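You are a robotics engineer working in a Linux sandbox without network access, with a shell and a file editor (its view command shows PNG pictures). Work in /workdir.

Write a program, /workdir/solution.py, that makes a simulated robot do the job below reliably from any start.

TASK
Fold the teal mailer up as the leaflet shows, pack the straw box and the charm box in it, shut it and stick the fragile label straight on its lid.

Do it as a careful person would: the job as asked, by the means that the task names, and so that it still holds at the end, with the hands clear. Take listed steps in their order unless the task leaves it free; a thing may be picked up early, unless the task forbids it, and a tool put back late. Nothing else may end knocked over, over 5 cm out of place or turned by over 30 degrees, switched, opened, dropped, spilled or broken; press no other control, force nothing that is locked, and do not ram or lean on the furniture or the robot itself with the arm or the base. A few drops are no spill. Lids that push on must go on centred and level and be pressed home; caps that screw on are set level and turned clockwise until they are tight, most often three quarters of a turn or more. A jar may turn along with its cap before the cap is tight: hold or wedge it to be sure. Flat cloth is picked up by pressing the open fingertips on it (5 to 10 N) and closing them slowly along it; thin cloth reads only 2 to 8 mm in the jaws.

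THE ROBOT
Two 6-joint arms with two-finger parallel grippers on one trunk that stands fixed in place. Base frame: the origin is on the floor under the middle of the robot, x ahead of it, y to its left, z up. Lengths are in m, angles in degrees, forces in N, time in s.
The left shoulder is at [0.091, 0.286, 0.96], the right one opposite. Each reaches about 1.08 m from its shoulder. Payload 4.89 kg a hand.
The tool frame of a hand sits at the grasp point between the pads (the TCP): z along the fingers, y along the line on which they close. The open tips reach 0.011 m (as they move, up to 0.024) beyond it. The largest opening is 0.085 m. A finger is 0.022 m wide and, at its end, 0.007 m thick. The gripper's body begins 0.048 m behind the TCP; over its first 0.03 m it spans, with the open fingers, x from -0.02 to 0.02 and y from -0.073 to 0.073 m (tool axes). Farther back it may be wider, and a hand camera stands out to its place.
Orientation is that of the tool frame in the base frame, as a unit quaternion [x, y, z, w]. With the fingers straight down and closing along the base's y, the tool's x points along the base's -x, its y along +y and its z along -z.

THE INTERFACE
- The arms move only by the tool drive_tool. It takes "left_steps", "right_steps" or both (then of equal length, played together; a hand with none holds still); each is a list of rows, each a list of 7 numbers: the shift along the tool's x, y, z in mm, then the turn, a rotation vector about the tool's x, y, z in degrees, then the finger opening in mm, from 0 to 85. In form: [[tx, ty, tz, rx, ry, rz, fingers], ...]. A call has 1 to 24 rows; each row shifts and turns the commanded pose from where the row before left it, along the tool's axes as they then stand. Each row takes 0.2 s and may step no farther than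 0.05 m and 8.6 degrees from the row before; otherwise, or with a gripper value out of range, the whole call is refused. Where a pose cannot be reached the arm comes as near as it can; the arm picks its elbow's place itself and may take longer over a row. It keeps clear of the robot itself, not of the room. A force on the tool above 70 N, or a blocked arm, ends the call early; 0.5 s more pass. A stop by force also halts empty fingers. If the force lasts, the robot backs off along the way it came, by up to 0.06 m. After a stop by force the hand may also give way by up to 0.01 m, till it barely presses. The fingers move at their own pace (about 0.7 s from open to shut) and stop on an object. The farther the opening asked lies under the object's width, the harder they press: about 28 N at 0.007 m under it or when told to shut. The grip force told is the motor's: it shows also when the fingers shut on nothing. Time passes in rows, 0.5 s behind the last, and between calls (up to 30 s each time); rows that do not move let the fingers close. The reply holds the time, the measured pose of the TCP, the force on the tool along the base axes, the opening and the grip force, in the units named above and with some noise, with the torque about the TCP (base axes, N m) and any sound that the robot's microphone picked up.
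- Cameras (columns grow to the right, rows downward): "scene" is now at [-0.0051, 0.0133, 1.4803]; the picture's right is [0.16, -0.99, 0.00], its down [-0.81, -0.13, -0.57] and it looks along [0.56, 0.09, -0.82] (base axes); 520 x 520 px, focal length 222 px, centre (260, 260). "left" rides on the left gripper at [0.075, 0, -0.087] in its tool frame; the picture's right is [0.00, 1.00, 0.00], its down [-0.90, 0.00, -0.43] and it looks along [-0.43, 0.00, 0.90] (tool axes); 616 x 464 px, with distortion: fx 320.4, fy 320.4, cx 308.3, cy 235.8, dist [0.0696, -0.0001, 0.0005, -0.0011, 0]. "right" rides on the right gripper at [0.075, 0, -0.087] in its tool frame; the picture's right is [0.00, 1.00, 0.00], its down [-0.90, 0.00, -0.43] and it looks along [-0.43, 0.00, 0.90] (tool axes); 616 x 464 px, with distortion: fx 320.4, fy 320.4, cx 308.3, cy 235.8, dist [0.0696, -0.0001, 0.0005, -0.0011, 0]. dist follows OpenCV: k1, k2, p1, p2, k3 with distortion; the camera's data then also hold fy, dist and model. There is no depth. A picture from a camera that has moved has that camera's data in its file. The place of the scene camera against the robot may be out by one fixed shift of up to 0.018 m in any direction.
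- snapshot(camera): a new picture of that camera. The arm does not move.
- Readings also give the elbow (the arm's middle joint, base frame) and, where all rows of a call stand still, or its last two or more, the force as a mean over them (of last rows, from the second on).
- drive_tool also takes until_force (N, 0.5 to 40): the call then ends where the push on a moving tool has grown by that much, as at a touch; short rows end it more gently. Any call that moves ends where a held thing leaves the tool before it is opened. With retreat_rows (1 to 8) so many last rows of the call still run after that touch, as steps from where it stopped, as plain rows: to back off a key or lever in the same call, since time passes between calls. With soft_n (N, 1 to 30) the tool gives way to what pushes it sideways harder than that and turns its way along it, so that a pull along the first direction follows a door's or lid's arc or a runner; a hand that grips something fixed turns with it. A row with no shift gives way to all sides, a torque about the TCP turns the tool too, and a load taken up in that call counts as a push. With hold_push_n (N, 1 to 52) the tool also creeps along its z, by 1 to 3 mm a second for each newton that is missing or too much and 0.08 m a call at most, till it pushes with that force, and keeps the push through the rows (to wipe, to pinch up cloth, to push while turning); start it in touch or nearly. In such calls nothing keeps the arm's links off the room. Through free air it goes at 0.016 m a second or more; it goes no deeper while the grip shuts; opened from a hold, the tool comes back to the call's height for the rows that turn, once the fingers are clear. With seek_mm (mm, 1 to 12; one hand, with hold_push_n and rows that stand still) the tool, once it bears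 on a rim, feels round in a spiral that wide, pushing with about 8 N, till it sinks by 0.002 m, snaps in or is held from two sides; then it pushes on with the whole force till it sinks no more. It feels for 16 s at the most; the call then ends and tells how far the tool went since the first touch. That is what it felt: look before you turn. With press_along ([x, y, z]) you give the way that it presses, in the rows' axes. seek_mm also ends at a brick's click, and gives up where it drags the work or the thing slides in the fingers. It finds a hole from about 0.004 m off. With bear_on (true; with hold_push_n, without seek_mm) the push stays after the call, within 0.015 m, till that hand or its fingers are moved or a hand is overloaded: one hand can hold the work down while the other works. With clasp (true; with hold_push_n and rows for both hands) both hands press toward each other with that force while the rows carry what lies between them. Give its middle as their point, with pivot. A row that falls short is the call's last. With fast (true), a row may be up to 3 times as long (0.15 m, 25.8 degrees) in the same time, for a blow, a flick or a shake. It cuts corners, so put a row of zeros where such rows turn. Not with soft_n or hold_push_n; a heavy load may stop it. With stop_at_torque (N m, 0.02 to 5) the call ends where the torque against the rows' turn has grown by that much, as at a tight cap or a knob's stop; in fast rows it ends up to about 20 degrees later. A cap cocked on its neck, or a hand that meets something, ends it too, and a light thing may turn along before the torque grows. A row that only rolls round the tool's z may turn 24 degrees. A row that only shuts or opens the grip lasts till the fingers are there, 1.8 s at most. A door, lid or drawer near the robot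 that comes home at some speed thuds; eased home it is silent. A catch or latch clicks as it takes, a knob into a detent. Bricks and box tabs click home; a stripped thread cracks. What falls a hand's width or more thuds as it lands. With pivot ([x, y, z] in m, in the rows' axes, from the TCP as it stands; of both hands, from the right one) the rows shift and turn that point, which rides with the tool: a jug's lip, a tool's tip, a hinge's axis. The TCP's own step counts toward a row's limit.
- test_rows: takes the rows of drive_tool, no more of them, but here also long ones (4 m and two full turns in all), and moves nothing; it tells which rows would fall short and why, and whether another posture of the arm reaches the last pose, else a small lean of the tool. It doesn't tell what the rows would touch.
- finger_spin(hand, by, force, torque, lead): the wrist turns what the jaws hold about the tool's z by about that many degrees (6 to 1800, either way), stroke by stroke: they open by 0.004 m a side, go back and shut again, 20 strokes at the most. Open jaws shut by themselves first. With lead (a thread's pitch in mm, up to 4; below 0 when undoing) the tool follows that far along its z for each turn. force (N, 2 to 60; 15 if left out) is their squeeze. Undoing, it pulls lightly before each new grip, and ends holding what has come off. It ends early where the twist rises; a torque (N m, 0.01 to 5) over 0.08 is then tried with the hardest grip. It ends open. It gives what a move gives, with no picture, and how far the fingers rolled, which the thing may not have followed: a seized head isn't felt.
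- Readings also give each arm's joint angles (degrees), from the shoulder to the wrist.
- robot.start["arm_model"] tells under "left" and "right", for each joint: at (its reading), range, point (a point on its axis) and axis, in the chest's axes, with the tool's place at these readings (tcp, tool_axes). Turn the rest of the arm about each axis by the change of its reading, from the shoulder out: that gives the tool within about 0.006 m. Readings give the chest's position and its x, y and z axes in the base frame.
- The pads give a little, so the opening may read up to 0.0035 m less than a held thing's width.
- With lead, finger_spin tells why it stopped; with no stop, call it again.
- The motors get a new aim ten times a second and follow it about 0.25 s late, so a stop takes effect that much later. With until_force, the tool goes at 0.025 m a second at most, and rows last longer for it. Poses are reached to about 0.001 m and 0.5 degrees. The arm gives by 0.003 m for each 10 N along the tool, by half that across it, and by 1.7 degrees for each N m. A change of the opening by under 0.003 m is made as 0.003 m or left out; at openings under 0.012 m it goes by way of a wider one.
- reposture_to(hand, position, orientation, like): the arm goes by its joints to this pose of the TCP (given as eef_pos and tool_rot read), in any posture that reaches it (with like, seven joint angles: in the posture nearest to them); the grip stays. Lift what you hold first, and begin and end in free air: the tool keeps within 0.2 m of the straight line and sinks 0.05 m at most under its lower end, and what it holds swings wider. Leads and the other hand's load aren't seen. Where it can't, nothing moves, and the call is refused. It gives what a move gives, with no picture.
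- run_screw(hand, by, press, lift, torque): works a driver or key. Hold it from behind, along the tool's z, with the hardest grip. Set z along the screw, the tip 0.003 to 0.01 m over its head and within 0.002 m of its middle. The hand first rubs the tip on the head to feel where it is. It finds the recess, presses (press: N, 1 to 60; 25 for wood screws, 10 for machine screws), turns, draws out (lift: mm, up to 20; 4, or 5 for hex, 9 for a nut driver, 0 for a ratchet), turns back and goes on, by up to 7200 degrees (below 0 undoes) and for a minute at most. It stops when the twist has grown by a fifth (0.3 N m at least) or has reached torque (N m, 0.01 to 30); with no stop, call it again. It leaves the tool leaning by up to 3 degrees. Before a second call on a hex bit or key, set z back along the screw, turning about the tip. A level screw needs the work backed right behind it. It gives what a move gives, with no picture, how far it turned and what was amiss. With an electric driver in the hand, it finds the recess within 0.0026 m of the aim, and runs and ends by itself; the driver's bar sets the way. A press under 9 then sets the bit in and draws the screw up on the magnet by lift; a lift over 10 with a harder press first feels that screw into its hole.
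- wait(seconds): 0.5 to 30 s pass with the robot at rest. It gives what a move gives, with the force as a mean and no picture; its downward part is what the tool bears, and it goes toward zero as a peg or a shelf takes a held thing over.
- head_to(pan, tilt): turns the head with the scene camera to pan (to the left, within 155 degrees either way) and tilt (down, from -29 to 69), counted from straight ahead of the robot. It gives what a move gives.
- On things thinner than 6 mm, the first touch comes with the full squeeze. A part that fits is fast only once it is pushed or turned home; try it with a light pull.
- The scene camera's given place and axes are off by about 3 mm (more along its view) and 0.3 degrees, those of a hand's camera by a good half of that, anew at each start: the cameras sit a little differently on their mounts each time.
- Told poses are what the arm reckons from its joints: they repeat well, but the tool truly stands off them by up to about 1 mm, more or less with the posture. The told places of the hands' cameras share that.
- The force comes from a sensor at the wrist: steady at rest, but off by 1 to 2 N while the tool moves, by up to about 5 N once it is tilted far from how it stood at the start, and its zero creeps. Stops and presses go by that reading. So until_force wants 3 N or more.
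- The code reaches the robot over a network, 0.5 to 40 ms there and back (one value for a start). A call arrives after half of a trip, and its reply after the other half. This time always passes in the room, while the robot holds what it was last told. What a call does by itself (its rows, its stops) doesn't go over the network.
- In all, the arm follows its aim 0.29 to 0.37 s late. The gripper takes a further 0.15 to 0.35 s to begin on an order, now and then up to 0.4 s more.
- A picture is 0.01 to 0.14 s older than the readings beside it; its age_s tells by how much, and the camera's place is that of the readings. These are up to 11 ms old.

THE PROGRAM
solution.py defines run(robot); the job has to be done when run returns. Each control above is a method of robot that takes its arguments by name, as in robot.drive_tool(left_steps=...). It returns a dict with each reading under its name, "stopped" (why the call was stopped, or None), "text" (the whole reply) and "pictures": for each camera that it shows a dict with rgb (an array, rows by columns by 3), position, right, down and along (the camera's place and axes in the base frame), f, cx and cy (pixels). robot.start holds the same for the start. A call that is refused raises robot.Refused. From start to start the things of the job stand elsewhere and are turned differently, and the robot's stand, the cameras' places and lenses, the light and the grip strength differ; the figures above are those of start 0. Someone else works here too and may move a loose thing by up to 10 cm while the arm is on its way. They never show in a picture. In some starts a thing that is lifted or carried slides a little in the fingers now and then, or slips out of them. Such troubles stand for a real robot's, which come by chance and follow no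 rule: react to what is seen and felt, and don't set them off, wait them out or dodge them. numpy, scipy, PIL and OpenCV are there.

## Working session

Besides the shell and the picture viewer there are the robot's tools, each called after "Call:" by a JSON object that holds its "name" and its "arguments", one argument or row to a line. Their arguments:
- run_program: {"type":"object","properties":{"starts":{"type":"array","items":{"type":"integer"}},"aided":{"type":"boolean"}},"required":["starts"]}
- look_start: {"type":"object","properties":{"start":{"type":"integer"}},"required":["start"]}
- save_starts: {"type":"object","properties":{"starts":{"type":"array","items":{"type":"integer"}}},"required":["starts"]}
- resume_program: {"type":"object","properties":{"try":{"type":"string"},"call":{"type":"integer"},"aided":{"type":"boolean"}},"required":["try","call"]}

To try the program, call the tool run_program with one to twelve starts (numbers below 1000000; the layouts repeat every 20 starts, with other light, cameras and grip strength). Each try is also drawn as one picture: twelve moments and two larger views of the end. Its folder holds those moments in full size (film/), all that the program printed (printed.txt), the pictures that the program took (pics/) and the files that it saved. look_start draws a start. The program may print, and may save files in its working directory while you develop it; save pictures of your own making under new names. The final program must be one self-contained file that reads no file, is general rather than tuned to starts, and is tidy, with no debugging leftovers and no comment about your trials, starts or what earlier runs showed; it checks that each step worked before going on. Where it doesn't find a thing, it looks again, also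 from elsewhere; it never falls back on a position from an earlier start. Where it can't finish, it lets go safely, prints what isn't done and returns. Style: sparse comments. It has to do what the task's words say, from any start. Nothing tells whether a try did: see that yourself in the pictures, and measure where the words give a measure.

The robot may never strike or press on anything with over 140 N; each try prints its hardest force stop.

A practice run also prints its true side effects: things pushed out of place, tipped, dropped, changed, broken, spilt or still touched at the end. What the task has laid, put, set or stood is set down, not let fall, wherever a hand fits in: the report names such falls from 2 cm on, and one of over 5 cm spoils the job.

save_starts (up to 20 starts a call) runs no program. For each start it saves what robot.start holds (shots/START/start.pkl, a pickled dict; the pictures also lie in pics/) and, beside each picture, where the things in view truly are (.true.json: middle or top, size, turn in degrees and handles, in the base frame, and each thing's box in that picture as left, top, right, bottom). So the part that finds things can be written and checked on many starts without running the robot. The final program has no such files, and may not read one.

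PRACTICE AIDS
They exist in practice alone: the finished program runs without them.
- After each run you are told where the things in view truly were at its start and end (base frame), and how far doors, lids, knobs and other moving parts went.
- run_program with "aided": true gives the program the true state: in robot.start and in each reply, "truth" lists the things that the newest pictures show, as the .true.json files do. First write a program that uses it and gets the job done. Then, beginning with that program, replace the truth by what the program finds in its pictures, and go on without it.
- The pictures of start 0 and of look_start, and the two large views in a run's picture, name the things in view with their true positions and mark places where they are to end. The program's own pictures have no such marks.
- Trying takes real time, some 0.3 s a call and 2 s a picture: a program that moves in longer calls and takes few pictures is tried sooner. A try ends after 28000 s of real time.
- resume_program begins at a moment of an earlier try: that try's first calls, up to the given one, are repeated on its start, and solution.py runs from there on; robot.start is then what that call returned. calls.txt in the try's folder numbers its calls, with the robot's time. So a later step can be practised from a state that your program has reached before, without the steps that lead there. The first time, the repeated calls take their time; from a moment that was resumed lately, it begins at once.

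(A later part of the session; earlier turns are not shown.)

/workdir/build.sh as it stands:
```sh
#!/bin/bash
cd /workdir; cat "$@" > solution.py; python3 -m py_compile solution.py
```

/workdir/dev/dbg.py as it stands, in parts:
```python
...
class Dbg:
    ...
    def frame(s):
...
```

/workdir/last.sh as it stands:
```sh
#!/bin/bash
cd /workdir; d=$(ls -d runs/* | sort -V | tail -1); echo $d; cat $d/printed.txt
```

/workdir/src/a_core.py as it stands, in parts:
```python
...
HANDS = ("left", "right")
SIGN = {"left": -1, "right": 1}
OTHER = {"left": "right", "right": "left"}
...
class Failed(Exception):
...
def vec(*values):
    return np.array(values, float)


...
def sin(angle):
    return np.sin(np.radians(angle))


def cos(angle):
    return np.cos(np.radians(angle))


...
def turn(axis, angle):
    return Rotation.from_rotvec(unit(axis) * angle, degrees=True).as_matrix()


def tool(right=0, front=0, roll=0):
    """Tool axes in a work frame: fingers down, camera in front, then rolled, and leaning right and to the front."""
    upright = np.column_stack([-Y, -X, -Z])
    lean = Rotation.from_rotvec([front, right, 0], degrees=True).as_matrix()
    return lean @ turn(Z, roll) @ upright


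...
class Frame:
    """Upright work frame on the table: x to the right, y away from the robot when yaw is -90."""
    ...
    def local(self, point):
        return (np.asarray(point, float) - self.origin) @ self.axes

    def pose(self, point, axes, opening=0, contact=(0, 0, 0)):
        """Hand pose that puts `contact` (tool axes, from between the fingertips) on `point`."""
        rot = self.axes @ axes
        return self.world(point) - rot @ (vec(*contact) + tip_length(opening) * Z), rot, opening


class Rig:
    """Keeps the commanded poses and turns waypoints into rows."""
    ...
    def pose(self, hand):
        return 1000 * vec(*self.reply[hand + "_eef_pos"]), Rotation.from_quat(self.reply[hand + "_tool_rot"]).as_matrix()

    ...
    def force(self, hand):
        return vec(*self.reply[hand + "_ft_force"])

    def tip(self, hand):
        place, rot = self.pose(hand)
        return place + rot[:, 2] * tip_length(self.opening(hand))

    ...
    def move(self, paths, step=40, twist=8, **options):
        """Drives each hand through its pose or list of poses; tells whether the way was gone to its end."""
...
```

```bash
cd /workdir && ./last.sh | cut -c1-170 | head -22
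```

```text
runs/012_start10
#4 press ['left'] 20 | l[0 0 1] F[-0.8 -4.6 15.4] w62 r[166 -85 258] F[ 0.1 -0.1 -0.4] w85 | [615, 34, 741] -86 t0 
#5   slid | l[0 3 1] F[-0.   4.9 11.6] w62 r[168 -54 258] F[ 0.2 -0.  -0.3] w85 | [592, 33, 741] -86 t0 
     err [ 7.1 -1.   0. ] 0.0
#6   slid | l[0 2 0] F[ 1.1  3.1 10.5] w62 r[170 -24 257] F[-0.2  0.  -0.1] w85 | [568, 32, 741] -86 t0 
     err [12.9 -2.   0. ] 0.0
   >> 7 stopped in row 1 (left hand): the held thing left the tool; the commanded pose is now the measured one
   STOP 7 stopped in row 1 (left hand): the held thing left the tool; the commanded pose is now the measured one
#12 press ['left'] 20 | l[1 0 1] F[ 0.4 -3.7 16.4] w61 r[167 -36 258] F[ 0.1 -0.   0.2] w85 | [567, 32, 741] -86 t0 
#13   slid | l[ 0 -1 -1] F[-1.  -4.9 14.4] w62 r[165 -66 258] F[ 0.2 -0.   0. ] w85 | [590, 31, 741] -86 t0 
     err [-7.4 -1.   0. ] 0.2
#14   slid | l[ 1 -1 -2] F[-0.6 -3.5  9.4] w63 r[163 -96 258] F[0.4 0.2 0.2] w85 | [613, 31, 741] -86 t0 
     err [-14.6  -1.    0. ] 0.2
   >> 15 stopped in row 1 (left hand): the held thing left the tool; the commanded pose is now the measured one
   STOP 15 stopped in row 1 (left hand): the held thing left the tool; the commanded pose is now the measured one
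#20 press ['left'] 10 | l[0 0 1] F[-0.2 -0.8  7.7] w0 r[163 -82 258] F[0.2 0.2 0. ] w85 | [613, 31, 741] -86 t0 
#21   slid | l[0 2 2] F[-0.2  2.5  6.6] w0 r[165 -52 257] F[ 0.5  0.1 -0.2] w85 | [599, 30, 741] -86 t0 
     err [16.2 -1.   0. ] 0.0
#22   slid | l[0 0 2] F[-0.7  2.6  9. ] w0 r[167 -22 257] F[ 0.4 -0.   0. ] w85 | [584, 30, 741] -86 t0 
     err [31.2 -1.2  0. ] -0.1
#27 press ['left', 'right'] 10 | l[-200    0    2] F[ 0.4 -0.4  7.8] w30 r[200   0   3] F[ 0.9 -2.4  9.6] w30 | [584, 30, 742] -86 t0 
#28   slid | l[-200   -1    2] F[-0.7 -3.7  8.7] w30 r[200  -1   3] F[ 0.6 -4.6 10.4] w30 | [605, 30, 742] -85 t0 
```

```bash
cd /workdir
cat > src/b_card.py <<'E'
CARD = 3.0
FINGER = np.array([(x, y * half, -back) for back, half in [(0, 3.8), *((b, 7.5) for b in range(2, 40))]
                   for x in (-11, 11) for y in (-1, 1)])


class Crease:
    """A fold line in the mailer's frame and the panel beyond it, `reach` long and `half` wide to each side."""

    def __init__(self, base, out, reach, half):
        self.base, self.out, self.reach, self.half = vec(*base, CARD / 2), out, reach, half
        self.along = X if out[0] == 0 else Y

    def axes(self, angle):
        return np.array([self.out * cos(angle) + Z * sin(angle), self.along, Z * cos(angle) - self.out * sin(angle)])

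    def behind(self, angle, radius, offset, axes, gap=0):
        """Where the shut fingertips stand when they touch the panel's outer face at that fold angle."""
        panel = self.axes(angle)
        points = FINGER @ axes.T @ panel.T + (radius, offset, 0)
        under = (points[:, 0] <= self.reach) & (np.abs(points[:, 1]) <= self.half)
        return self.base + vec(radius, offset, -CARD / 2 - gap - points[under, 2].max()) @ panel


E
cat > dev/t3.py <<'E'
class Job:
    def __init__(s,robot):
        s.rig=Rig(robot); s.robot=robot; s.f=robot.frame()
    def go(s,paths,**kw):
        """paths: hand -> (point, axes, opening) or list"""
        P={h:[s.f.pose(*w) for w in (p if isinstance(p,list) else [p])] for h,p in paths.items()}
        ok=s.rig.move(P,**kw)
        if not ok and 'until_force' not in kw: print('   !! not done',s.robot.n)
        return ok
    def low(s,axes,opening): return 11*abs(axes[2,0])+(opening/2+3.8)*abs(axes[2,1])
    def hold(s,hand,xy,axes,opening=30,force=25,top=3,above=True):
        z=top+s.low(axes,opening); rig=s.rig
        if above: s.go({hand:((*xy,z+40),axes,opening)})
        a=axes[:,2]; d=force*(0.2*-Z+0.2*a*(a@-Z))
        p=vec(*xy,z)
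        s.go({hand:[(q,axes,opening) for q in (p+15*Z,p+5*Z,p,p+d/2,p+d)]})
        s.held=(p,axes,opening)
        s.__dict__['held_'+hand]=(p,axes,opening)
    def release(s,hand,up=40):
        p,axes,opening=s.__dict__['held_'+hand]
        o=min(85,opening+5) if opening else 0
        s.go({hand:[(p,axes,o),(p+5*Z,axes,o),(p+up*Z,axes,o)]})
    def say(s,tag,snap=None): say(s.rig,s.f,tag,snap)
    def slide(s,goal):
        f=s.f; V=tool(); d=1 if f.yaw<-90 else -1   # right hand at back corner when d=1
        c={h:vec(SIGN[h]*176,SIGN[h]*d*80,0) for h in HANDS}; out={h:vec(SIGN[h]*10,SIGN[h]*d*10,0) for h in HANDS}
        s.go({h:(c[h]+out[h]+120*Z,V,0) for h in HANDS})
        s.go({h:[(c[h]+out[h]+10*Z,V,0),(c[h]+out[h]+0.5*Z,V,0)] for h in HANDS}); s.say('down')
        s.go({h:(c[h]+0.5*Z,V,0) for h in HANDS},step=5); s.say('caged')
        n=8; fs=[Frame(f.origin+(goal.origin-f.origin)*k/n,f.yaw+(goal.yaw-f.yaw)*k/n) for k in range(1,n+1)]
        s.rig.move({h:[g.pose(c[h]+0.5*Z,V,0) for g in fs] for h in HANDS},step=15); s.f=goal; s.say('slid')
        s.go({h:[(c[h]+out[h]/2+0.5*Z,V,0),(c[h]+out[h]/2+100*Z,V,0)] for h in HANDS})
        s.f=s.robot.frame(); print('err',s.f.origin-goal.origin,s.f.yaw-goal.yaw)
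    def crease_side(s,hand):
        g=SIGN[hand]; other=OTHER[hand]
        cr=Crease((g*175,0),g*X,69,62)
        A=tool(front=40); H=tool(right=-g*25,roll=g*-90)
        s.go({other:((g*100,0,100),H,50),hand:((g*228,-110,80),A,0)})
        s.hold(other,(g*140,10),H,50); s.say('hold')
        def at(a,gap=0):
            T=tool(front=40-10*a/115,right=g*20*a/115)
            return (cr.behind(a,52,-58+min(a,60)/6,T,gap),T,0)
        p=at(0,4)[0]
        s.go({hand:[(p-25*Y,A,0),(p,A,0)]},step=25); s.say('under')
        for a0,a1 in ((0,30),(30,60),(60,90),(90,120)):
            s.go({hand:[at(a) for a in np.linspace(a0,a1,5)[1:]]}); s.say('fold %d'%a1,'scene' if a1==120 else None)
        s.go({hand:[at(90),at(60,10),((g*260,-90,100),A,0)]}); s.release(other,100); s.say('free','scene')
def run(robot):
    robot=Dbg(robot); j=Job(robot); edge=425
    j.slide(Frame([edge+43,40,740],-90))
    j.crease_side('right')
    j.crease_side('left')
E
./build.sh src/a_core.py src/b_card.py dev/dbg.py dev/t3.py
```

```text
(no output)
```

Call:
{"name": "run_program", "arguments": {
  "starts": [10],
  "aided": true
}}

```text
start 10: the program ran to its end; ended at 39 s after 29 calls; force stops 2, the hardest at 108 N; side effects: none; picture: runs/013_start10/film.png
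truly, at the start (base frame, m): teal mailer middle [0.615, 0.034, 0.741], turned -86.0 degrees; straw box middle [0.575, 0.396, 0.749], turned -69.0 degrees; teal mailer inside top [0.619, 0.034, 0.743], turned -86.0 degrees; charm box middle [0.681, 0.387, 0.75], turned -96.0 degrees; fragile label middle [0.612, -0.296, 0.815], turned -103.0 degrees; teal mailer right front ear middle [0.528, -0.108, 0.741], turned to -0.0 degrees (shut 90.0, open 0.0); teal mailer right wall top middle [0.629, -0.142, 0.741], turned to 0.0 degrees (shut 90.0, open 0.0); teal mailer right outer wall middle [0.626, -0.107, 0.741], turned to 0.0 degrees (shut 90.0, open 0.0); teal mailer right inner wall middle [0.631, -0.178, 0.741], turned to 0.0 degrees (shut 90.0, open 0.0); label feeder middle [0.649, -0.305, 0.777], turned -103.0 degrees; teal mailer front wall middle [0.517, 0.026, 0.741], turned to 0.0 degrees (shut 90.0, open 0.0); teal mailer right back ear middle [0.723, -0.093, 0.741], turned to 0.0 degrees (shut 90.0, open 0.0); teal mailer left front ear middle [0.507, 0.161, 0.741], turned to -0.0 degrees (shut 90.0, open 0.0); teal mailer left inner wall middle [0.599, 0.246, 0.741], turned to 0.0 degrees (shut 90.0, open 0.0); teal mailer left wall top middle [0.602, 0.21, 0.741], turned to 0.0 degrees (shut 90.0, open 0.0); teal mailer left outer wall middle [0.604, 0.175, 0.741], turned to 0.0 degrees (shut 90.0, open 0.0)
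truly, at the end (base frame, m): teal mailer middle [0.491, 0.035, 0.742], turned -84.0 degrees; straw box middle [0.575, 0.396, 0.749], turned -69.0 degrees; teal mailer inside top [0.495, 0.036, 0.743], turned -84.0 degrees; charm box middle [0.681, 0.387, 0.75], turned -96.0 degrees; fragile label middle [0.612, -0.296, 0.815], turned -103.0 degrees; teal mailer left front ear middle [0.379, 0.159, 0.742], turned to 0.0 degrees (shut 90.0, open 0.0); teal mailer left outer wall middle [0.475, 0.176, 0.742], turned to 0.1 degrees (shut 90.0, open 0.0); teal mailer left wall top middle [0.471, 0.211, 0.742], turned to 0.2 degrees (shut 90.0, open 0.0); teal mailer left inner wall middle [0.467, 0.246, 0.742], turned to 0.0 degrees (shut 90.0, open 0.0); teal mailer left back ear middle [0.573, 0.18, 0.742], turned to 0.2 degrees (shut 90.0, open 0.0); teal mailer back wall middle [0.589, 0.046, 0.742], turned to -0.0 degrees (shut 90.0, open 0.0); teal mailer front wall middle [0.393, 0.025, 0.742], turned to 0.0 degrees (shut 90.0, open 0.0); teal mailer left lid wing middle [0.674, 0.178, 0.742], turned to 0.3 degrees (shut 90.0, open 0.0); teal mailer lid middle [0.686, 0.057, 0.741], turned to 0.0 degrees (shut 90.0, open 0.0); teal mailer right outer wall middle [0.506, -0.105, 0.742], turned to -0.0 degrees (shut 90.0, open 0.0); teal mailer right back ear middle [0.603, -0.088, 0.742], turned to 0.0 degrees (shut 90.0, open 0.0)
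truly, parts that move: teal mailer right front ear turns from 90 (shut) to 0 (open) degrees: -0 at the start, -0 to 0.1 on the way, 0.1 at the end; teal mailer right wall top turns from 90 (shut) to 0 (open) degrees: 0 at the start, 0 to 0.2 on the way, 0.2 at the end; teal mailer right outer wall turns from 90 (shut) to 0 (open) degrees: 0 at the start, -0.2 to 0 on the way, -0 at the end; teal mailer right inner wall turns from 90 (shut) to 0 (open) degrees: 0 at the start, 0 to 0.1 on the way, 0.1 at the end; teal mailer front wall turns from 90 (shut) to 0 (open) degrees: 0 at the start, -3.6 to 0 on the way, 0 at the end; teal mailer right back ear turns from 90 (shut) to 0 (open) degrees: 0 at the start, 0 to 0 on the way, 0 at the end; teal mailer left front ear turns from 90 (shut) to 0 (open) degrees: -0 at the start, -0 to -0 on the way, 0 at the end; teal mailer left inner wall turns from 90 (shut) to 0 (open) degrees: 0 at the start, 0 to 0 on the way, 0 at the end
28 -89   4] F[-1.1 -3.9  6.4] w0 | [492, 35, 741] -83 t0 
#11 fold 60 | l[141  12   6] F[-1.   1.5  3. ] w50 r[214 -47  38] F[-1.1  1.2  4.2] w0 | [492, 35, 741] -84 t0 
#12 fold 90 | l[141  12   6] F[-0.9  1.3  2.8] w50 r[184 -47  53] F[-0.6  1.1  4.3] w0 | [492, 35, 741] -84 t0 
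#14 fold 120 | l[141  12   6] F[-1.3  1.6  3.3] w50 r[156 -47  51] F[-0.9  1.7  4.8] w0 | [492, 35, 741] -84 t0 
#17 free | l[140   9 107] F[-0.6  0.5  0.6] w55 r[259 -88  97] F[-2.1  0.7  4.3] w0 | [491, 35, 742] -84 t0 
   >> 18 left hand out of reach, approached as far as the arm can: row 11 (row 11: the arm would meet the robot's body; short by 0.031 m and 7.0 degrees)
   !! not done 18
#20 hold | l[-166  -89   83] F[ 0.5  1.  -0.4] w0 r[-113   10    7] F[ 3.6 -2.1 18.3] w52 | [491, 35, 742] -84 t0 
   >> 21 left hand out of reach, approached as far as the arm can: row 1 (row 1: the arm would meet the robot's body; short by 0.025 m and 3.0 degrees)
   !! not done 21
#21 under | l[-166  -89   83] F[ 0.5  0.8 -0.6] w0 r[-113   10    7] F[ 3.5 -2.4 18.3] w52 | [491, 35, 742] -84 t0 
   >> 22 left hand out of reach, approached as far as the arm can: row 1 (row 1: the arm would meet the robot's body; short by 0.029 m and 4.0 degrees)
   !! not done 22
#22 fold 30 | l[-167  -89   82] F[0.4 1.2 0. ] w0 r[-113   10    7] F[ 3.5 -2.1 18.4] w52 | [491, 35, 742] -84 t0 
   >> 23 left hand out of reach, approached as far as the arm can: row 1 (row 1: the arm would meet the robot's body; short by 0.035 m and 5.0 degrees)
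   !! not done 23
#23 fold 60 | l[-167  -89   82] F[0.1 1.  0.3] w0 r[-113   10    7] F[ 3.2 -2.8 18.3] w52 | [491, 35, 742] -84 t0 
   >> 24 left hand out of reach, approached as far as the arm can: row 1 (row 1: the arm would meet the robot's body; short by 0.023 m and 6.0 degrees)
   !! not done 24
#24 fold 90 | l[-167  -89   82] F[0.5 1.1 0.1] w0 r[-113   10    7] F[ 3.5 -2.5 18.3] w52 | [491, 35, 742] -84 t0 
   >> 25 left hand out of reach, approached as far as the arm can: row 1 (row 1: the arm would meet the robot's body; short by 0.018 m and 7.0 degrees)
   !! not done 25
#26 fold 120 | l[-167  -89   82] F[0.5 1.  0.1] w0 r[-113   10    7] F[ 3.3 -2.5 18.3] w52 | [491, 36, 742] -84 t0 
   >> 27 left hand out of reach, approached as far as the arm can: row 1 (row 1: the arm would meet the robot's body; short by 0.018 m and 7.0 degrees)
   !! not done 27
#29 free | l[-167  -88   82] F[0.  1.1 0.1] w0 r[-110    9  109] F[-0.5  1.8  1.5] w55 | [491, 35, 742] -84 t0
```

```bash
cd /workdir && ./last.sh | cut -c1-200 | head -16
```

```text
runs/013_start10
#2 down | l[-186   90    0] F[ 0.5 -0.3  1.1] w0 r[185 -90   0] F[-0.3  0.1 -0.6] w0 | [615, 34, 741] -86 t0 
#3 caged | l[-177   81    1] F[-0.5 -0.1  0.1] w0 r[176 -80   0] F[ 0.2 -0.2 -0.2] w0 | [615, 34, 741] -86 t0 
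#4 slid | l[-177   81    2] F[-0.1  1.4  3.9] w0 r[176 -79   1] F[1.  2.2 3.4] w0 | [490, 36, 742] -84 t0 fw=-4
err [22.2 -4.   0. ] 6.064949258771165
#8 hold | l[141  11   6] F[-5.3 -0.9 17.9] w51 r[ 228 -110   80] F[-1.5  1.3  4.4] w0 | [491, 35, 741] -84 t0 
   >> 9 stopped in row 6 (right hand): the force on the tool passed its limit at 108 N (the readings are from after the stop); the commanded pose is now the measured one
   STOP 9 stopped in row 6 (right hand): the force on the tool passed its limit at 108 N (the readings are from after the stop); the commanded pose is now the m
   !! not done 9
#9 under | l[140  12   6] F[-2.4  0.5  5.1] w50 r[228 -91   3] F[-1.4 -4.3 10.1] w0 | [491, 35, 741] -84 t0 
   >> 10 stopped in row 3 (right hand): the force on the tool passed its limit at 78 N (the readings are from after the stop); the commanded pose is now the measured one
   STOP 10 stopped in row 3 (right hand): the force on the tool passed its limit at 78 N (the readings are from after the stop); the commanded pose is now the me
   !! not done 10
#10 fold 30 | l[141  12   6] F[-0.8  0.6  3.3] w50 r[228 -89   4] F[-1.1 -3.9  6.4] w0 | [492, 35, 741] -83 t0 
#11 fold 60 | l[141  12   6] F[-1.   1.5  3. ] w50 r[214 -47  38] F[-1.1  1.2  4.2] w0 | [492, 35, 741] -84 t0 
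#12 fold 90 | l[141  12   6] F[-0.9  1.3  2.8] w50 r[184 -47  53] F[-0.6  1.1  4.3] w0 | [492, 35, 741] -84 t0 
```

View /workdir/runs/013_start10/film.png

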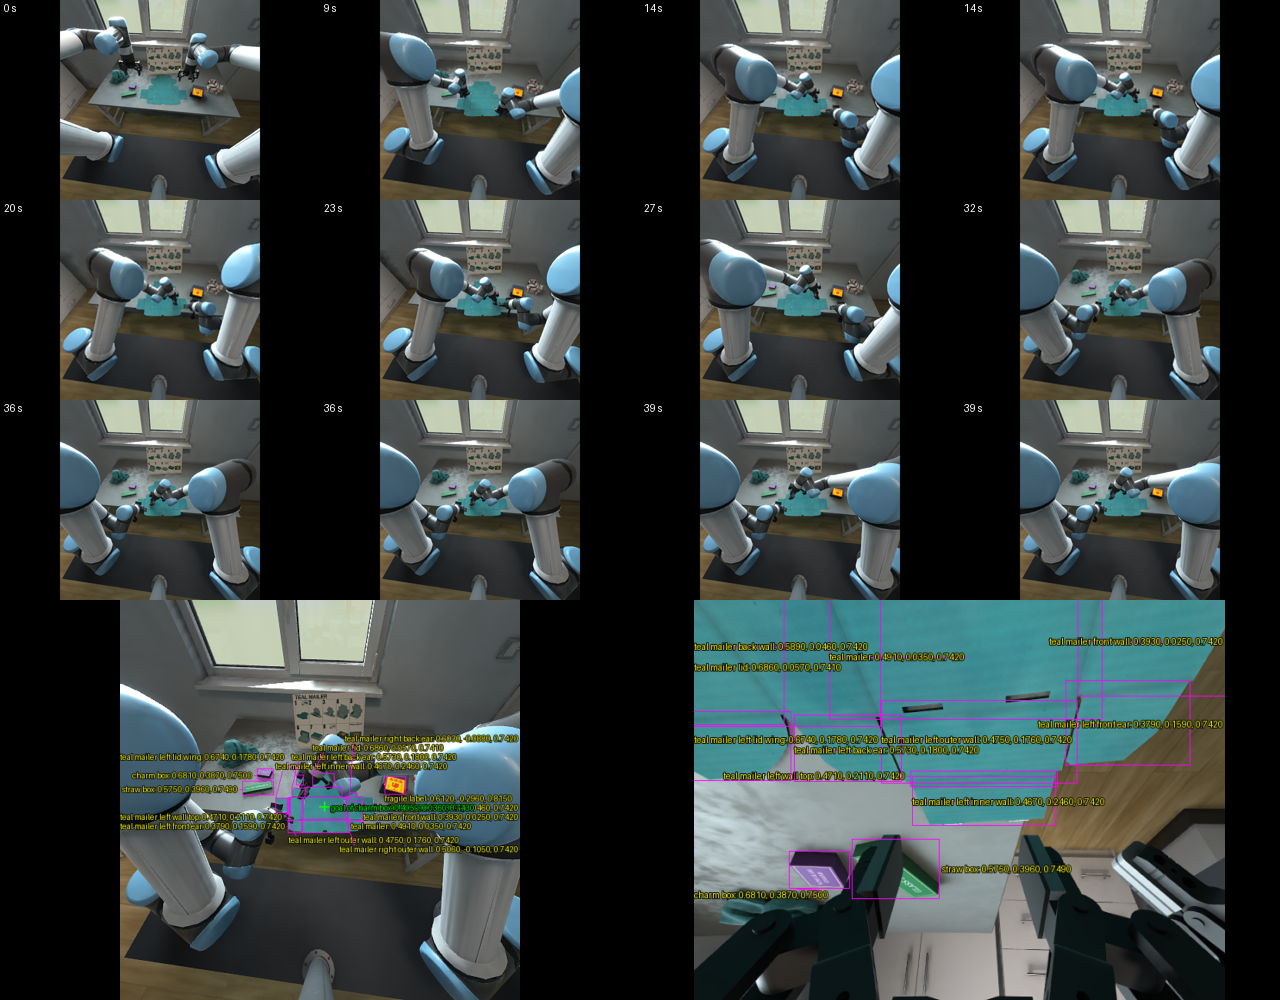

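```bash
cd /workdir
cat > dev/job.py <<'E'
def leaning(angle,azimuth,roll=0):
    """lean toward azimuth (0 = front, 90 = right); camera on the low side when roll is 0"""
    return turn(Z,azimuth)@tool(front=angle,roll=roll)
class Job:
    def __init__(s,robot):
        s.rig=Rig(robot); s.robot=robot; s.f=robot.frame(); s.held={}
    def go(s,paths,**kw):
        P={h:[s.f.pose(*w) for w in (p if isinstance(p,list) else [p])] for h,p in paths.items()}
        ok=s.rig.move(P,**kw)
        if not ok and 'until_force' not in kw:
            s.say('!! not done','scene'); raise Failed()
        return ok
    def low(s,axes,opening): return 11*abs(axes[2,0])+(opening/2+3.8)*abs(axes[2,1])
    def hold(s,hand,xy,axes,opening=30,force=25,top=3,above=40):
        z=top+s.low(axes,opening); rig=s.rig
        a=axes[:,2]; d=force*(0.2*-Z+0.2*a*(a@-Z))
        p=vec(*xy,z)
        if above: s.go({hand:(p+above*Z,axes,opening)})
        s.go({hand:[(q,axes,opening) for q in (p+15*Z,p+5*Z,p,p+d/2,p+d)]})
        s.held[hand]=(p,axes,opening)
    def release(s,hand,up=40):
        p,axes,opening=s.held.pop(hand)
        o=min(85,opening+5) if opening else 0
        s.go({hand:[(p,axes,o),(p+5*Z,axes,o),(p+up*Z,axes,o)]})
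    def say(s,tag,snap=None): say(s.rig,s.f,tag,snap)
    def F(s,hand): return s.rig.force(hand)@s.f.axes
    def T(s,hand): return s.f.local(s.rig.tip(hand))
    def look(s): s.f=s.robot.frame()
    def slide(s,goal):
        f=s.f; V=tool(); d=1 if f.yaw<-90 else -1
        c={h:vec(SIGN[h]*177.5,SIGN[h]*d*81,-1) for h in HANDS}; out={h:vec(SIGN[h]*8,SIGN[h]*d*8,0) for h in HANDS}
        s.go({h:(c[h]+out[h]+120*Z,V,0) for h in HANDS})
        s.go({h:[(c[h]+out[h]+12*Z,V,0),(c[h]+out[h]+4*Z,V,0),(c[h]+out[h],V,0)] for h in HANDS}); s.say('down')
        s.go({h:(c[h],V,0) for h in HANDS},step=5)
        n=8; fs=[Frame(f.origin+(goal.origin-f.origin)*k/n,f.yaw+(goal.yaw-f.yaw)*k/n) for k in range(1,n+1)]
        s.rig.move({h:[g.pose(c[h],V,0) for g in fs] for h in HANDS},step=15); s.f=goal; s.say('slid')
        s.go({h:[(c[h]+out[h]/2,V,0),(c[h]+out[h]/2+100*Z,V,0)] for h in HANDS})
        s.look(); print('err',s.f.origin-goal.origin,s.f.yaw-goal.yaw)
    def pry(s,hand,cr,offset,push,angle=30,lift=0):
        """friction-lift the free edge"""
        az=np.degrees(np.arctan2(cr.out[0],-cr.out[1])); V=leaning(0,az)
        def at(a,over):
            p=cr.base+cr.along*offset+(cr.reach-over)*cr.axes(a)[0]+cr.out*(11+1.5*sin(a))
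            return (p-1.5*Z,V,0)
        p=at(0,-7)[0]
        s.go({hand:(p+40*Z,V,0)})
        s.go({hand:[(p+12*Z,V,0),(p+4*Z,V,0)]}); zero=s.F(hand)
        s.go({hand:[(p+1*Z,V,0),(p-1*Z,V,0)]}); dz=np.clip(((s.F(hand)-zero)[2]-1)/2.5-1,-2.5,2)
        over=push/5
        def low(a,o): q=at(a,o); return (q[0]+dz*Z,V,0)
        s.go({hand:[low(0,-3),low(0,0),low(0,over/2),low(0,over)]}); got=(s.F(hand)-zero)@cr.out
        over+=(push-got)/5
        s.go({hand:low(0,over)}); s.say('loaded dz %.1f got %.1f over %.1f'%(dz,got,over))
        for a0,a1 in ((0,angle/3),(angle/3,angle)):
            s.go({hand:[low(a,over) for a in np.linspace(a0,a1,6)[1:]]}); s.say('pry %d'%a1)
        return az
E
cat > dev/t4.py <<'E'
def top_crease(s,hand):
    g=SIGN[hand]; other=OTHER[hand]
    cr=Crease((g*174,0),g*X,70,62)
    H=leaning(20,-g*90)
    s.go({other:((g*110,0,100),H,50),hand:((g*262,0,100),leaning(0,g*90),0)})
    s.hold(other,(g*130,0),H,50); s.say('hold')
    az=s.pry(hand,cr,0,12)
    def at(a,gap=0):
        T=leaning(np.interp(a,[30,90],[0,25]),az)
        return (cr.behind(a,np.interp(a,[30,60,90],[72,55,45]),0,T,gap),T,0)
    for a0,a1 in ((30,60),(60,90),(90,115)):
        s.go({hand:[at(a) for a in np.linspace(a0,a1,5)[1:]]}); s.say('fold %d'%a1,'scene '+hand if a1==115 else None)
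    s.go({hand:[at(90),at(60,10),((g*260,0,110),leaning(0,az),0)]}); s.release(other,110); s.say('free',hand)
def run(robot):
    robot=Dbg(robot); j=Job(robot)
    j.slide(Frame([560,60,740],-90))
    top_crease(j,'right'); j.look()
    top_crease(j,'left')
E
./build.sh src/a_core.py src/b_card.py dev/dbg.py dev/job.py dev/t4.py
```

```text
(no output)
```

Call:
{"name": "run_program", "arguments": {
  "starts": [10],
  "aided": true
}}

```text
start 10: the program ran to its end; ended at 54 s after 41 calls; force stops 0; side effects: none; picture: runs/014_start10/film.png
truly, at the start (base frame, m): teal mailer middle [0.615, 0.034, 0.741], turned -86.0 degrees; straw box middle [0.575, 0.396, 0.749], turned -69.0 degrees; teal mailer inside top [0.619, 0.034, 0.743], turned -86.0 degrees; charm box middle [0.681, 0.387, 0.75], turned -96.0 degrees; fragile label middle [0.612, -0.296, 0.815], turned -103.0 degrees; teal mailer right front ear middle [0.528, -0.108, 0.741], turned to -0.0 degrees (shut 90.0, open 0.0); teal mailer right wall top middle [0.629, -0.142, 0.741], turned to 0.0 degrees (shut 90.0, open 0.0); teal mailer right outer wall middle [0.626, -0.107, 0.741], turned to 0.0 degrees (shut 90.0, open 0.0); teal mailer right inner wall middle [0.631, -0.178, 0.741], turned to 0.0 degrees (shut 90.0, open 0.0); label feeder middle [0.649, -0.305, 0.777], turned -103.0 degrees; teal mailer front wall middle [0.517, 0.026, 0.741], turned to 0.0 degrees (shut 90.0, open 0.0); teal mailer right back ear middle [0.723, -0.093, 0.741], turned to 0.0 degrees (shut 90.0, open 0.0); teal mailer left front ear middle [0.507, 0.161, 0.741], turned to -0.0 degrees (shut 90.0, open 0.0); teal mailer left inner wall middle [0.599, 0.246, 0.741], turned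 to 0.0 degrees (shut 90.0, open 0.0); teal mailer left wall top middle [0.602, 0.21, 0.741], turned to 0.0 degrees (shut 90.0, open 0.0); teal mailer left outer wall middle [0.604, 0.175, 0.741], turned to 0.0 degrees (shut 90.0, open 0.0)
truly, at the end (base frame, m): teal mailer middle [0.569, 0.06, 0.741], turned -89.0 degrees; straw box middle [0.575, 0.396, 0.749], turned -69.0 degrees; teal mailer inside top [0.573, 0.06, 0.743], turned -89.0 degrees; charm box middle [0.681, 0.387, 0.75], turned -96.0 degrees; teal mailer left inner wall middle [0.566, 0.258, 0.769], turned to 49.5 degrees (shut 90.0, open 0.0); teal mailer left outer wall middle [0.567, 0.2, 0.741], turned to -0.0 degrees (shut 90.0, open 0.0); teal mailer left wall top middle [0.567, 0.236, 0.742], turned to 6.3 degrees (shut 90.0, open 0.0); teal mailer left front ear middle [0.469, 0.193, 0.742], turned to 0.0 degrees (shut 90.0, open 0.0); teal mailer left back ear middle [0.665, 0.196, 0.742], turned to 0.0 degrees (shut 90.0, open 0.0); teal mailer front wall middle [0.47, 0.058, 0.742], turned to 0.1 degrees (shut 90.0, open 0.0); teal mailer back wall middle [0.668, 0.061, 0.741], turned to 0.0 degrees (shut 90.0, open 0.0); teal mailer left lid wing middle [0.765, 0.184, 0.742], turned to 0.0 degrees (shut 90.0, open 0.0); teal mailer lid middle [0.766, 0.062, 0.742], turned to -0.0 degrees (shut 90.0, open 0.0); teal mailer right outer wall middle [0.571, -0.081, 0.741], turned to -0.0 degrees (shut 90.0, open 0.0); teal mailer right front ear middle [0.473, -0.077, 0.742], turned to 0.1 degrees (shut 90.0, open 0.0); teal mailer right back ear middle [0.669, -0.074, 0.742], turned to 0.0 degrees (shut 90.0, open 0.0)
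truly, parts that move: teal mailer right front ear turns from 90 (shut) to 0 (open) degrees: -0 at the start, -0 to 0.1 on the way, 0.1 at the end; teal mailer right wall top turns from 90 (shut) to 0 (open) degrees: 0 at the start, 0 to 14.7 on the way, 1.3 at the end; teal mailer right outer wall turns from 90 (shut) to 0 (open) degrees: 0 at the start, -0.1 to 0 on the way, -0 at the end; teal mailer right inner wall turns from 90 (shut) to 0 (open) degrees: 0 at the start, 0 to 106.3 on the way, 52 at the end; teal mailer front wall turns from 90 (shut) to 0 (open) degrees: 0 at the start, 0 to 0.1 on the way, 0.1 at the end; teal mailer right back ear turns from 90 (shut) to 0 (open) degrees: 0 at the start, 0 to 0 on the way, 0 at the end; teal mailer left front ear turns from 90 (shut) to 0 (open) degrees: -0 at the start, -0 to -0 on the way, 0 at the end; teal mailer left inner wall turns from 90 (shut) to 0 (open) degrees: 0 at the start, 0 to 101.2 on the way, 49.5 at the end
#2 down | l[-186   89   -1] F[ 0.7 -0.2  0.5] w0 r[185 -89   0] F[ 0.4 -0.6  2.2] w0 | [615, 34, 741] -86 t0 
#4 slid | l[-178   82    0] F[0.1 1.8 3. ] w0 r[177 -81   0] F[1.4 1.6 2.6] w0 | [570, 58, 742] -89 t0 
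err [10.1 -1.7  0. ] 1.0609948129274045
#8 hold | l[130   0   5] F[-4.8 -1.  17.2] w52 r[262   0 100] F[-0.4 -0.9  0.2] w0 | [570, 58, 742] -89 t0 
#13 loaded dz -1.0 got 7.2 over 3.4 | l[130   0   5] F[-4.8 -1.2 17.3] w52 r[254   0   0] F[ 9.9 -0.1  2.4] w0 | [570, 58, 742] -89 t0 
#14 pry 10 | l[130   0   5] F[-5.1 -1.4 17.3] w52 r[253   0  11] F[ 7.8  0.3 -0.4] w0 | [570, 58, 742] -89 t0 riw=5 rwt=5
#15 pry 30 | l[130   0   5] F[-5.2 -1.1 17.5] w52 r[246   0  33] F[ 9.8 -1.8  1.8] w0 | [570, 58, 742] -89 t0 riw=15 rwt=15
#16 fold 60 | l[128   1   5] F[-10.7  -0.6  16.8] w52 r[221   1  50] F[15.6 -2.3 21.2] w0 | [570, 62, 741] -88 t0 riw=58 rwt=1
#17 fold 90 | l[129   1   5] F[-7.9 -0.9 17.3] w52 r[186   0  47] F[1.9 0.9 1.6] w0 | [570, 61, 742] -88 t0 riw=79 rwt=14
#20 fold 115 | l[129   1   5] F[-7.2 -0.8 17.2] w52 r[162   0  46] F[2.1 1.9 2. ] w0 | [570, 61, 741] -88 t0 riw=106 rwt=13
#23 free | l[129  -1 117] F[-0.8  0.6  0.3] w55 r[260   0 110] F[-0.2 -0.2 -0.3] w0 | [570, 60, 742] -88 t0 riw=52 rwt=1
#26 hold | l[-262    0  100] F[0.3 0.2 1. ] w0 r[-131    1    6] F[ 4.1 -1.4 18.5] w51 | [570, 61, 741] -88 t0 
#31 loaded dz -1.4 got 4.2 over 4.0 | l[-255    0   -1] F[-9.4  0.5  0.6] w0 r[-131    1    6] F[ 4.1 -1.3 18.5] w51 | [570, 61, 741] -89 t0 
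#32 pry 10 | l[-254    0   11] F[-8.7 -0.2  1.5] w0 r[-131    1    6] F[ 3.9 -0.6 18.1] w51 | [570, 61, 741] -89 t0 liw=5 lwt=5
#33 pry 30 | l[-246    0   33] F[-7.7 -0.9  1.7] w0 r[-131    1    6] F[ 4.3 -0.7 18.2] w51 | [570, 61, 741] -89 t0 liw=15 lwt=16
#34 fold 60 | l[-217    0   41] F[-1.7  1.2 -0.5] w0 r[-129    2    6] F[ 7.2  0.2 18.9] w51 | [569, 59, 742] -89 t0 liw=44 lwt=17
#35 fold 90 | l[-186    0   47] F[-2.  -0.1  0. ] w0 r[-130    2    6] F[ 7.  -0.3 18.7] w51 | [569, 59, 741] -89 t0 liw=76 lwt=18
#38 fold 115 | l[-163    0   47] F[-2.4  0.6  0.3] w0 r[-130    2    6] F[ 6.6  0.2 18.4] w51 | [569, 59, 741] -89 t0 liw=101 lwt=18
#41 free | l[-261    0  110] F[ 0.2 -0.   0.7] w0 r[-130    0  117] F[-0.6  1.8  0.4] w55 | [569, 60, 741] -89 t0 liw=50 lwt=6
```

```bash
cd /workdir
python3 - <<'E'
s=open('dev/job.py').read()
i=s.index("    def pry(")
s=s[:i]+'''    def pry(s,hand,cr,offset,push,angle=55,back=30,approach=True):
        """friction-lift the free edge"""
        az=np.degrees(np.arctan2(cr.out[0],-cr.out[1])); V=leaning(0,az)
        dz=0
        def at(a,over):
            p=cr.base+cr.along*offset+(cr.reach-over)*cr.axes(a)[0]+cr.out*11
            return (p+(dz-1.5)*Z,V,0)
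        p=at(0,-7)[0]
        s.go({hand:[(q,V,0) for q in (p+40*Z,p+12*Z,p+4*Z)]}); zero=s.F(hand)
        s.go({hand:[(p+1*Z,V,0),(p-1*Z,V,0)]}); dz=np.clip(((s.F(hand)-zero)[2]-1)/2.5-1,-2.5,2)
        over=push/4
        s.go({hand:[at(0,o) for o in (-3,0,over/2,over)]}); got=(s.F(hand)-zero)@cr.out
        over+=(push-got)/4
        s.go({hand:at(0,over)}); s.say('loaded dz %.1f got %.1f over %.1f'%(dz,got,over))
        s.go({hand:[at(a,over) for a in np.r_[np.linspace(0,10,5)[1:],np.linspace(10,angle,9)[1:]]]}); s.say('pry %d'%angle)
        s.go({hand:[*(at(a,over) for a in np.linspace(angle,back,4)[1:]),at(back,-4),at(back-10,-10)]}); s.say('let go')
        return az
'''
open('dev/job.py','w').write(s)
E
cat > dev/steps.py <<'E'
def swing(s,hand,cr,offset,az,angles,radii,leans,say=None):
    def at(a,gap=0):
        T=leaning(np.interp(a,angles,leans),az)
        return (cr.behind(a,np.interp(a,angles,radii),offset,T,gap),T,0)
    return at
def top_crease(s,hand):
    g=SIGN[hand]; other=OTHER[hand]
    cr=Crease((g*178,0),g*X,65.5,62)
    H=leaning(20,-g*90)
    s.go({other:((g*110,0,100),H,50),hand:((g*262,0,100),leaning(0,g*90),0)})
    s.hold(other,(g*130,0),H,50)
    az=s.pry(hand,cr,0,12)
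    at=swing(s,hand,cr,0,az,[20,60,90],[72,52,45],[0,15,25])
    s.go({hand:[at(20,3),*(at(a) for a in range(30,125,10))]}); s.say('fold')
    s.go({hand:[at(90),at(60,10),((g*250,0,110),leaning(0,az),0)]}); s.release(other,110); s.say('free')
def back_pre(s):
    cr=Crease((0,66.5),-Y,198,104)
    s.go({'left':((0,100,120),leaning(0,180),60),'right':((30,-150,120),tool(),0)})
    s.hold('left',(20,92),leaning(0,180),60)
    s.pry('right',cr,30,10,50,20)
    s.go({'right':((60,-170,150),tool(),0)}); s.release('left',160); s.say('free','scene')
def back_wall(s):
    cr=Crease((0,66.5),Y,253,93)
    H=leaning(42,-35)
    s.go({'left':((-70,-35,160),H,30),'right':((200,150,160),leaning(30,90),0)})
    s.hold('left',(-70,-35),H,30,above=70); s.say('hold','scene')
    def at(a,gap=0,x=78):
        T=leaning(45,90)
        return (cr.behind(a,np.interp(a,[10,100],[222,215]),x,T,gap),T,0)
    p=at(12,3)[0]
    s.go({'right':[(p+70*X+70*Z,*at(0)[1:]),(p+45*X,*at(0)[1:]),at(12,3)]},step=25); s.say('under','scene')
    for a0,a1 in ((12,45),(45,90),(90,120),(120,138)):
        s.go({'right':[at(a) for a in np.linspace(a0,a1,7)[1:]]}); s.say('fold %d'%a1,'scene' if a1==138 else None)
    s.go({'right':[*(at(a) for a in np.linspace(138,65,8)[1:]),at(60,5,180)]}); s.say('free')
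    s.release('left',100); s.say('free','scene')
E
cat > dev/main.py <<'E'
def run(robot):
    robot=Dbg(robot); j=Job(robot)
    j.slide(Frame([560,60,740],-90))
    top_crease(j,'right'); j.look()
    top_crease(j,'left'); j.look()
    back_pre(j); back_wall(j)
E
cat > b.sh <<'E'
#!/bin/bash
./build.sh src/a_core.py src/b_card.py dev/dbg.py dev/job.py dev/steps.py dev/main.py
E
chmod +x b.sh; ./b.sh
```

```text
(no output)
```

Call:
{"name": "run_program", "arguments": {
  "starts": [10],
  "aided": true
}}

```text
start 10: the program crashed; ended at 65 s after 38 calls; force stops 0; side effects: order box back is still touched; picture: runs/015_start10/film.png
truly, at the start (base frame, m): teal mailer middle [0.615, 0.034, 0.741], turned -86.0 degrees; straw box middle [0.575, 0.396, 0.749], turned -69.0 degrees; teal mailer inside top [0.619, 0.034, 0.743], turned -86.0 degrees; charm box middle [0.681, 0.387, 0.75], turned -96.0 degrees; fragile label middle [0.612, -0.296, 0.815], turned -103.0 degrees; teal mailer right front ear middle [0.528, -0.108, 0.741], turned to -0.0 degrees (shut 90.0, open 0.0); teal mailer right wall top middle [0.629, -0.142, 0.741], turned to 0.0 degrees (shut 90.0, open 0.0); teal mailer right outer wall middle [0.626, -0.107, 0.741], turned to 0.0 degrees (shut 90.0, open 0.0); teal mailer right inner wall middle [0.631, -0.178, 0.741], turned to 0.0 degrees (shut 90.0, open 0.0); label feeder middle [0.649, -0.305, 0.777], turned -103.0 degrees; teal mailer front wall middle [0.517, 0.026, 0.741], turned to 0.0 degrees (shut 90.0, open 0.0); teal mailer right back ear middle [0.723, -0.093, 0.741], turned to 0.0 degrees (shut 90.0, open 0.0); teal mailer left front ear middle [0.507, 0.161, 0.741], turned to -0.0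 degrees (shut 90.0, open 0.0); teal mailer left inner wall middle [0.599, 0.246, 0.741], turned to 0.0 degrees (shut 90.0, open 0.0); teal mailer left wall top middle [0.602, 0.21, 0.741], turned to 0.0 degrees (shut 90.0, open 0.0); teal mailer left outer wall middle [0.604, 0.175, 0.741], turned to 0.0 degrees (shut 90.0, open 0.0)
truly, at the end (base frame, m): teal mailer middle [0.572, 0.06, 0.742], turned -89.0 degrees; straw box middle [0.578, 0.386, 0.749], turned -69.0 degrees; teal mailer inside top [0.576, 0.06, 0.743], turned -89.0 degrees; charm box middle [0.681, 0.387, 0.75], turned -96.0 degrees; fragile label middle [0.612, -0.296, 0.815], turned -103.0 degrees; teal mailer back wall middle [0.671, 0.061, 0.741], turned to 0.1 degrees (shut 90.0, open 0.0); teal mailer lid middle [0.769, 0.063, 0.742], turned to 0.0 degrees (shut 90.0, open 0.0); teal mailer right back ear middle [0.672, -0.074, 0.742], turned to 0.1 degrees (shut 90.0, open 0.0); teal mailer right lid wing middle [0.772, -0.059, 0.742], turned to 0.1 degrees (shut 90.0, open 0.0); teal mailer right outer wall middle [0.574, -0.081, 0.742], turned to 0.3 degrees (shut 90.0, open 0.0); teal mailer front wall middle [0.474, 0.058, 0.742], turned to -0.0 degrees (shut 90.0, open 0.0); teal mailer left back ear middle [0.668, 0.196, 0.742], turned to 0.0 degrees (shut 90.0, open 0.0); teal mailer left lid wing middle [0.768, 0.184, 0.742], turned to 0.0 degrees (shut 90.0, open 0.0); teal mailer right wall top middle [0.575, -0.117, 0.742], turned to 1.1 degrees (shut 90.0, open 0.0); teal mailer right front ear middle [0.477, -0.076, 0.742], turned to -0.2 degrees (shut 90.0, open 0.0); teal mailer left outer wall middle [0.57, 0.201, 0.742], turned to 0.1 degrees (shut 90.0, open 0.0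)
truly, parts that move: teal mailer right front ear turns from 90 (shut) to 0 (open) degrees: -0 at the start, -0.2 to -0 on the way, -0.2 at the end; teal mailer right wall top turns from 90 (shut) to 0 (open) degrees: 0 at the start, 0 to 12.4 on the way, 1.1 at the end; teal mailer right outer wall turns from 90 (shut) to 0 (open) degrees: 0 at the start, -0.1 to 0.3 on the way, 0.3 at the end; teal mailer right inner wall turns from 90 (shut) to 0 (open) degrees: 0 at the start, 0 to 110 on the way, 53.7 at the end; teal mailer front wall turns from 90 (shut) to 0 (open) degrees: 0 at the start, 0 to 0 on the way, -0 at the end; teal mailer right back ear turns from 90 (shut) to 0 (open) degrees: 0 at the start, 0 to 0.1 on the way, 0.1 at the end; teal mailer left front ear turns from 90 (shut) to 0 (open) degrees: -0 at the start, -0 to -0 on the way, 0 at the end; teal mailer left inner wall turns from 90 (shut) to 0 (open) degrees: 0 at the start, 0 to 0 on the way, -0 at the end
6708
#12 loaded dz -0.6 got 9.3 over 3.7 | l[130   0   5] F[-4.3 -2.  17. ] w51 r[254   0   0] F[11.7 -0.2  2. ] w0 | [571, 59, 741] -89 t0 
#13 pry 55 | l[130   0   5] F[-4.9 -1.6 16.9] w51 r[226   1  54] F[7.7 1.3 6.9] w0 | [570, 59, 741] -89 t0 riw=45 rwt=12
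#14 let go | l[130   1   5] F[-5.3 -2.1 17.5] w51 r[259   0  26] F[-0.1  0.1  0.4] w0 | [570, 59, 741] -89 t0 riw=19 rwt=1
#15 fold | l[130   1   5] F[-4.8 -1.3 17.2] w51 r[162   0  45] F[1.8 1.  1.9] w0 | [570, 59, 741] -89 t0 riw=110 rwt=12
#17 free | l[129  -1 117] F[-0.1  0.4  0. ] w55 r[250   0 110] F[ 0.3 -0.3 -0.4] w0 | [570, 59, 742] -89 t0 riw=54 rwt=1
#24 loaded dz 2.0 got 5.4 over 4.7 | l[-252    1   10] F[-4.8 -4.8 20.1] w0 r[-131    1    6] F[ 4.8 -1.4 17.5] w52 | [570, 60, 741] -89 t0 
#25 pry 55 | l[-224    0   53] F[-0.2  0.   0.7] w0 r[-131    1    6] F[ 4.2 -1.7 18. ] w52 | [570, 60, 741] -89 t0 
#26 let go | l[-260    0   28] F[0.5 0.7 0.8] w0 r[-131    1    6] F[ 4.8 -1.7 18.2] w52 | [570, 60, 741] -89 t0 
#27 fold | l[-162   -1   45] F[-0.8  0.6  0.2] w0 r[-131    1    6] F[ 4.2 -0.1 17.6] w52 | [570, 60, 741] -89 t0 
#29 free | l[-250    0  110] F[-0.1  0.3  0.4] w0 r[-130    0  117] F[-0.6  1.3  0.6] w55 | [570, 60, 742] -89 t0 
#36 loaded dz -1.4 got 5.5 over 3.6 | l[20 93  1] F[-0.4 -1.9 17.4] w62 r[  30 -141    0] F[ 0.9 -7.2  4. ] w0 | [572, 60, 742] -89 t0 rwt=1
   >> 37 right hand out of reach, approached as far as the arm can: row 11 (row 11: the arm would meet the other arm; short by 0.012 m and 0.0 degrees)
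#38 !! not done | l[20 94  1] F[ 0.   0.6 17.2] w62 r[ 30 -90 128] F[-0.1 -0.6 -0.5] w0 | [572, 60, 742] -89 t0 rwt=1
Traceback (most recent call last):
  File "solution.py", line 303, in run
    back_pre(j); back_wall(j)
    ~~~~~~~~^^^
  File "solution.py", line 282, in back_pre
    s.pry('right',cr,30,10,50,20)
    ~~~~~^^^^^^^^^^^^^^^^^^^^^^^^
  File "solution.py", line 260, in pry
    s.go({hand:[at(a,over) for a in np.r_[np.linspace(0,10,5)[1:],np.linspace(10,angle,9)[1:]]]}); s.say('pry %d'%angle)
    ~~~~^^^^^^^^^^^^^^^^^^^^^^^^^^^^^^^^^^^^^^^^^^^^^^^^^^^^^^^^^^^^^^^^^^^^^^^^^^^^^^^^^^^^^^^^^
  File "solution.py", line 218, in go
    s.say('!! not done','scene'); raise Failed()
                                  ^^^^^^^^^^^^^^
<run_path>.Failed
```

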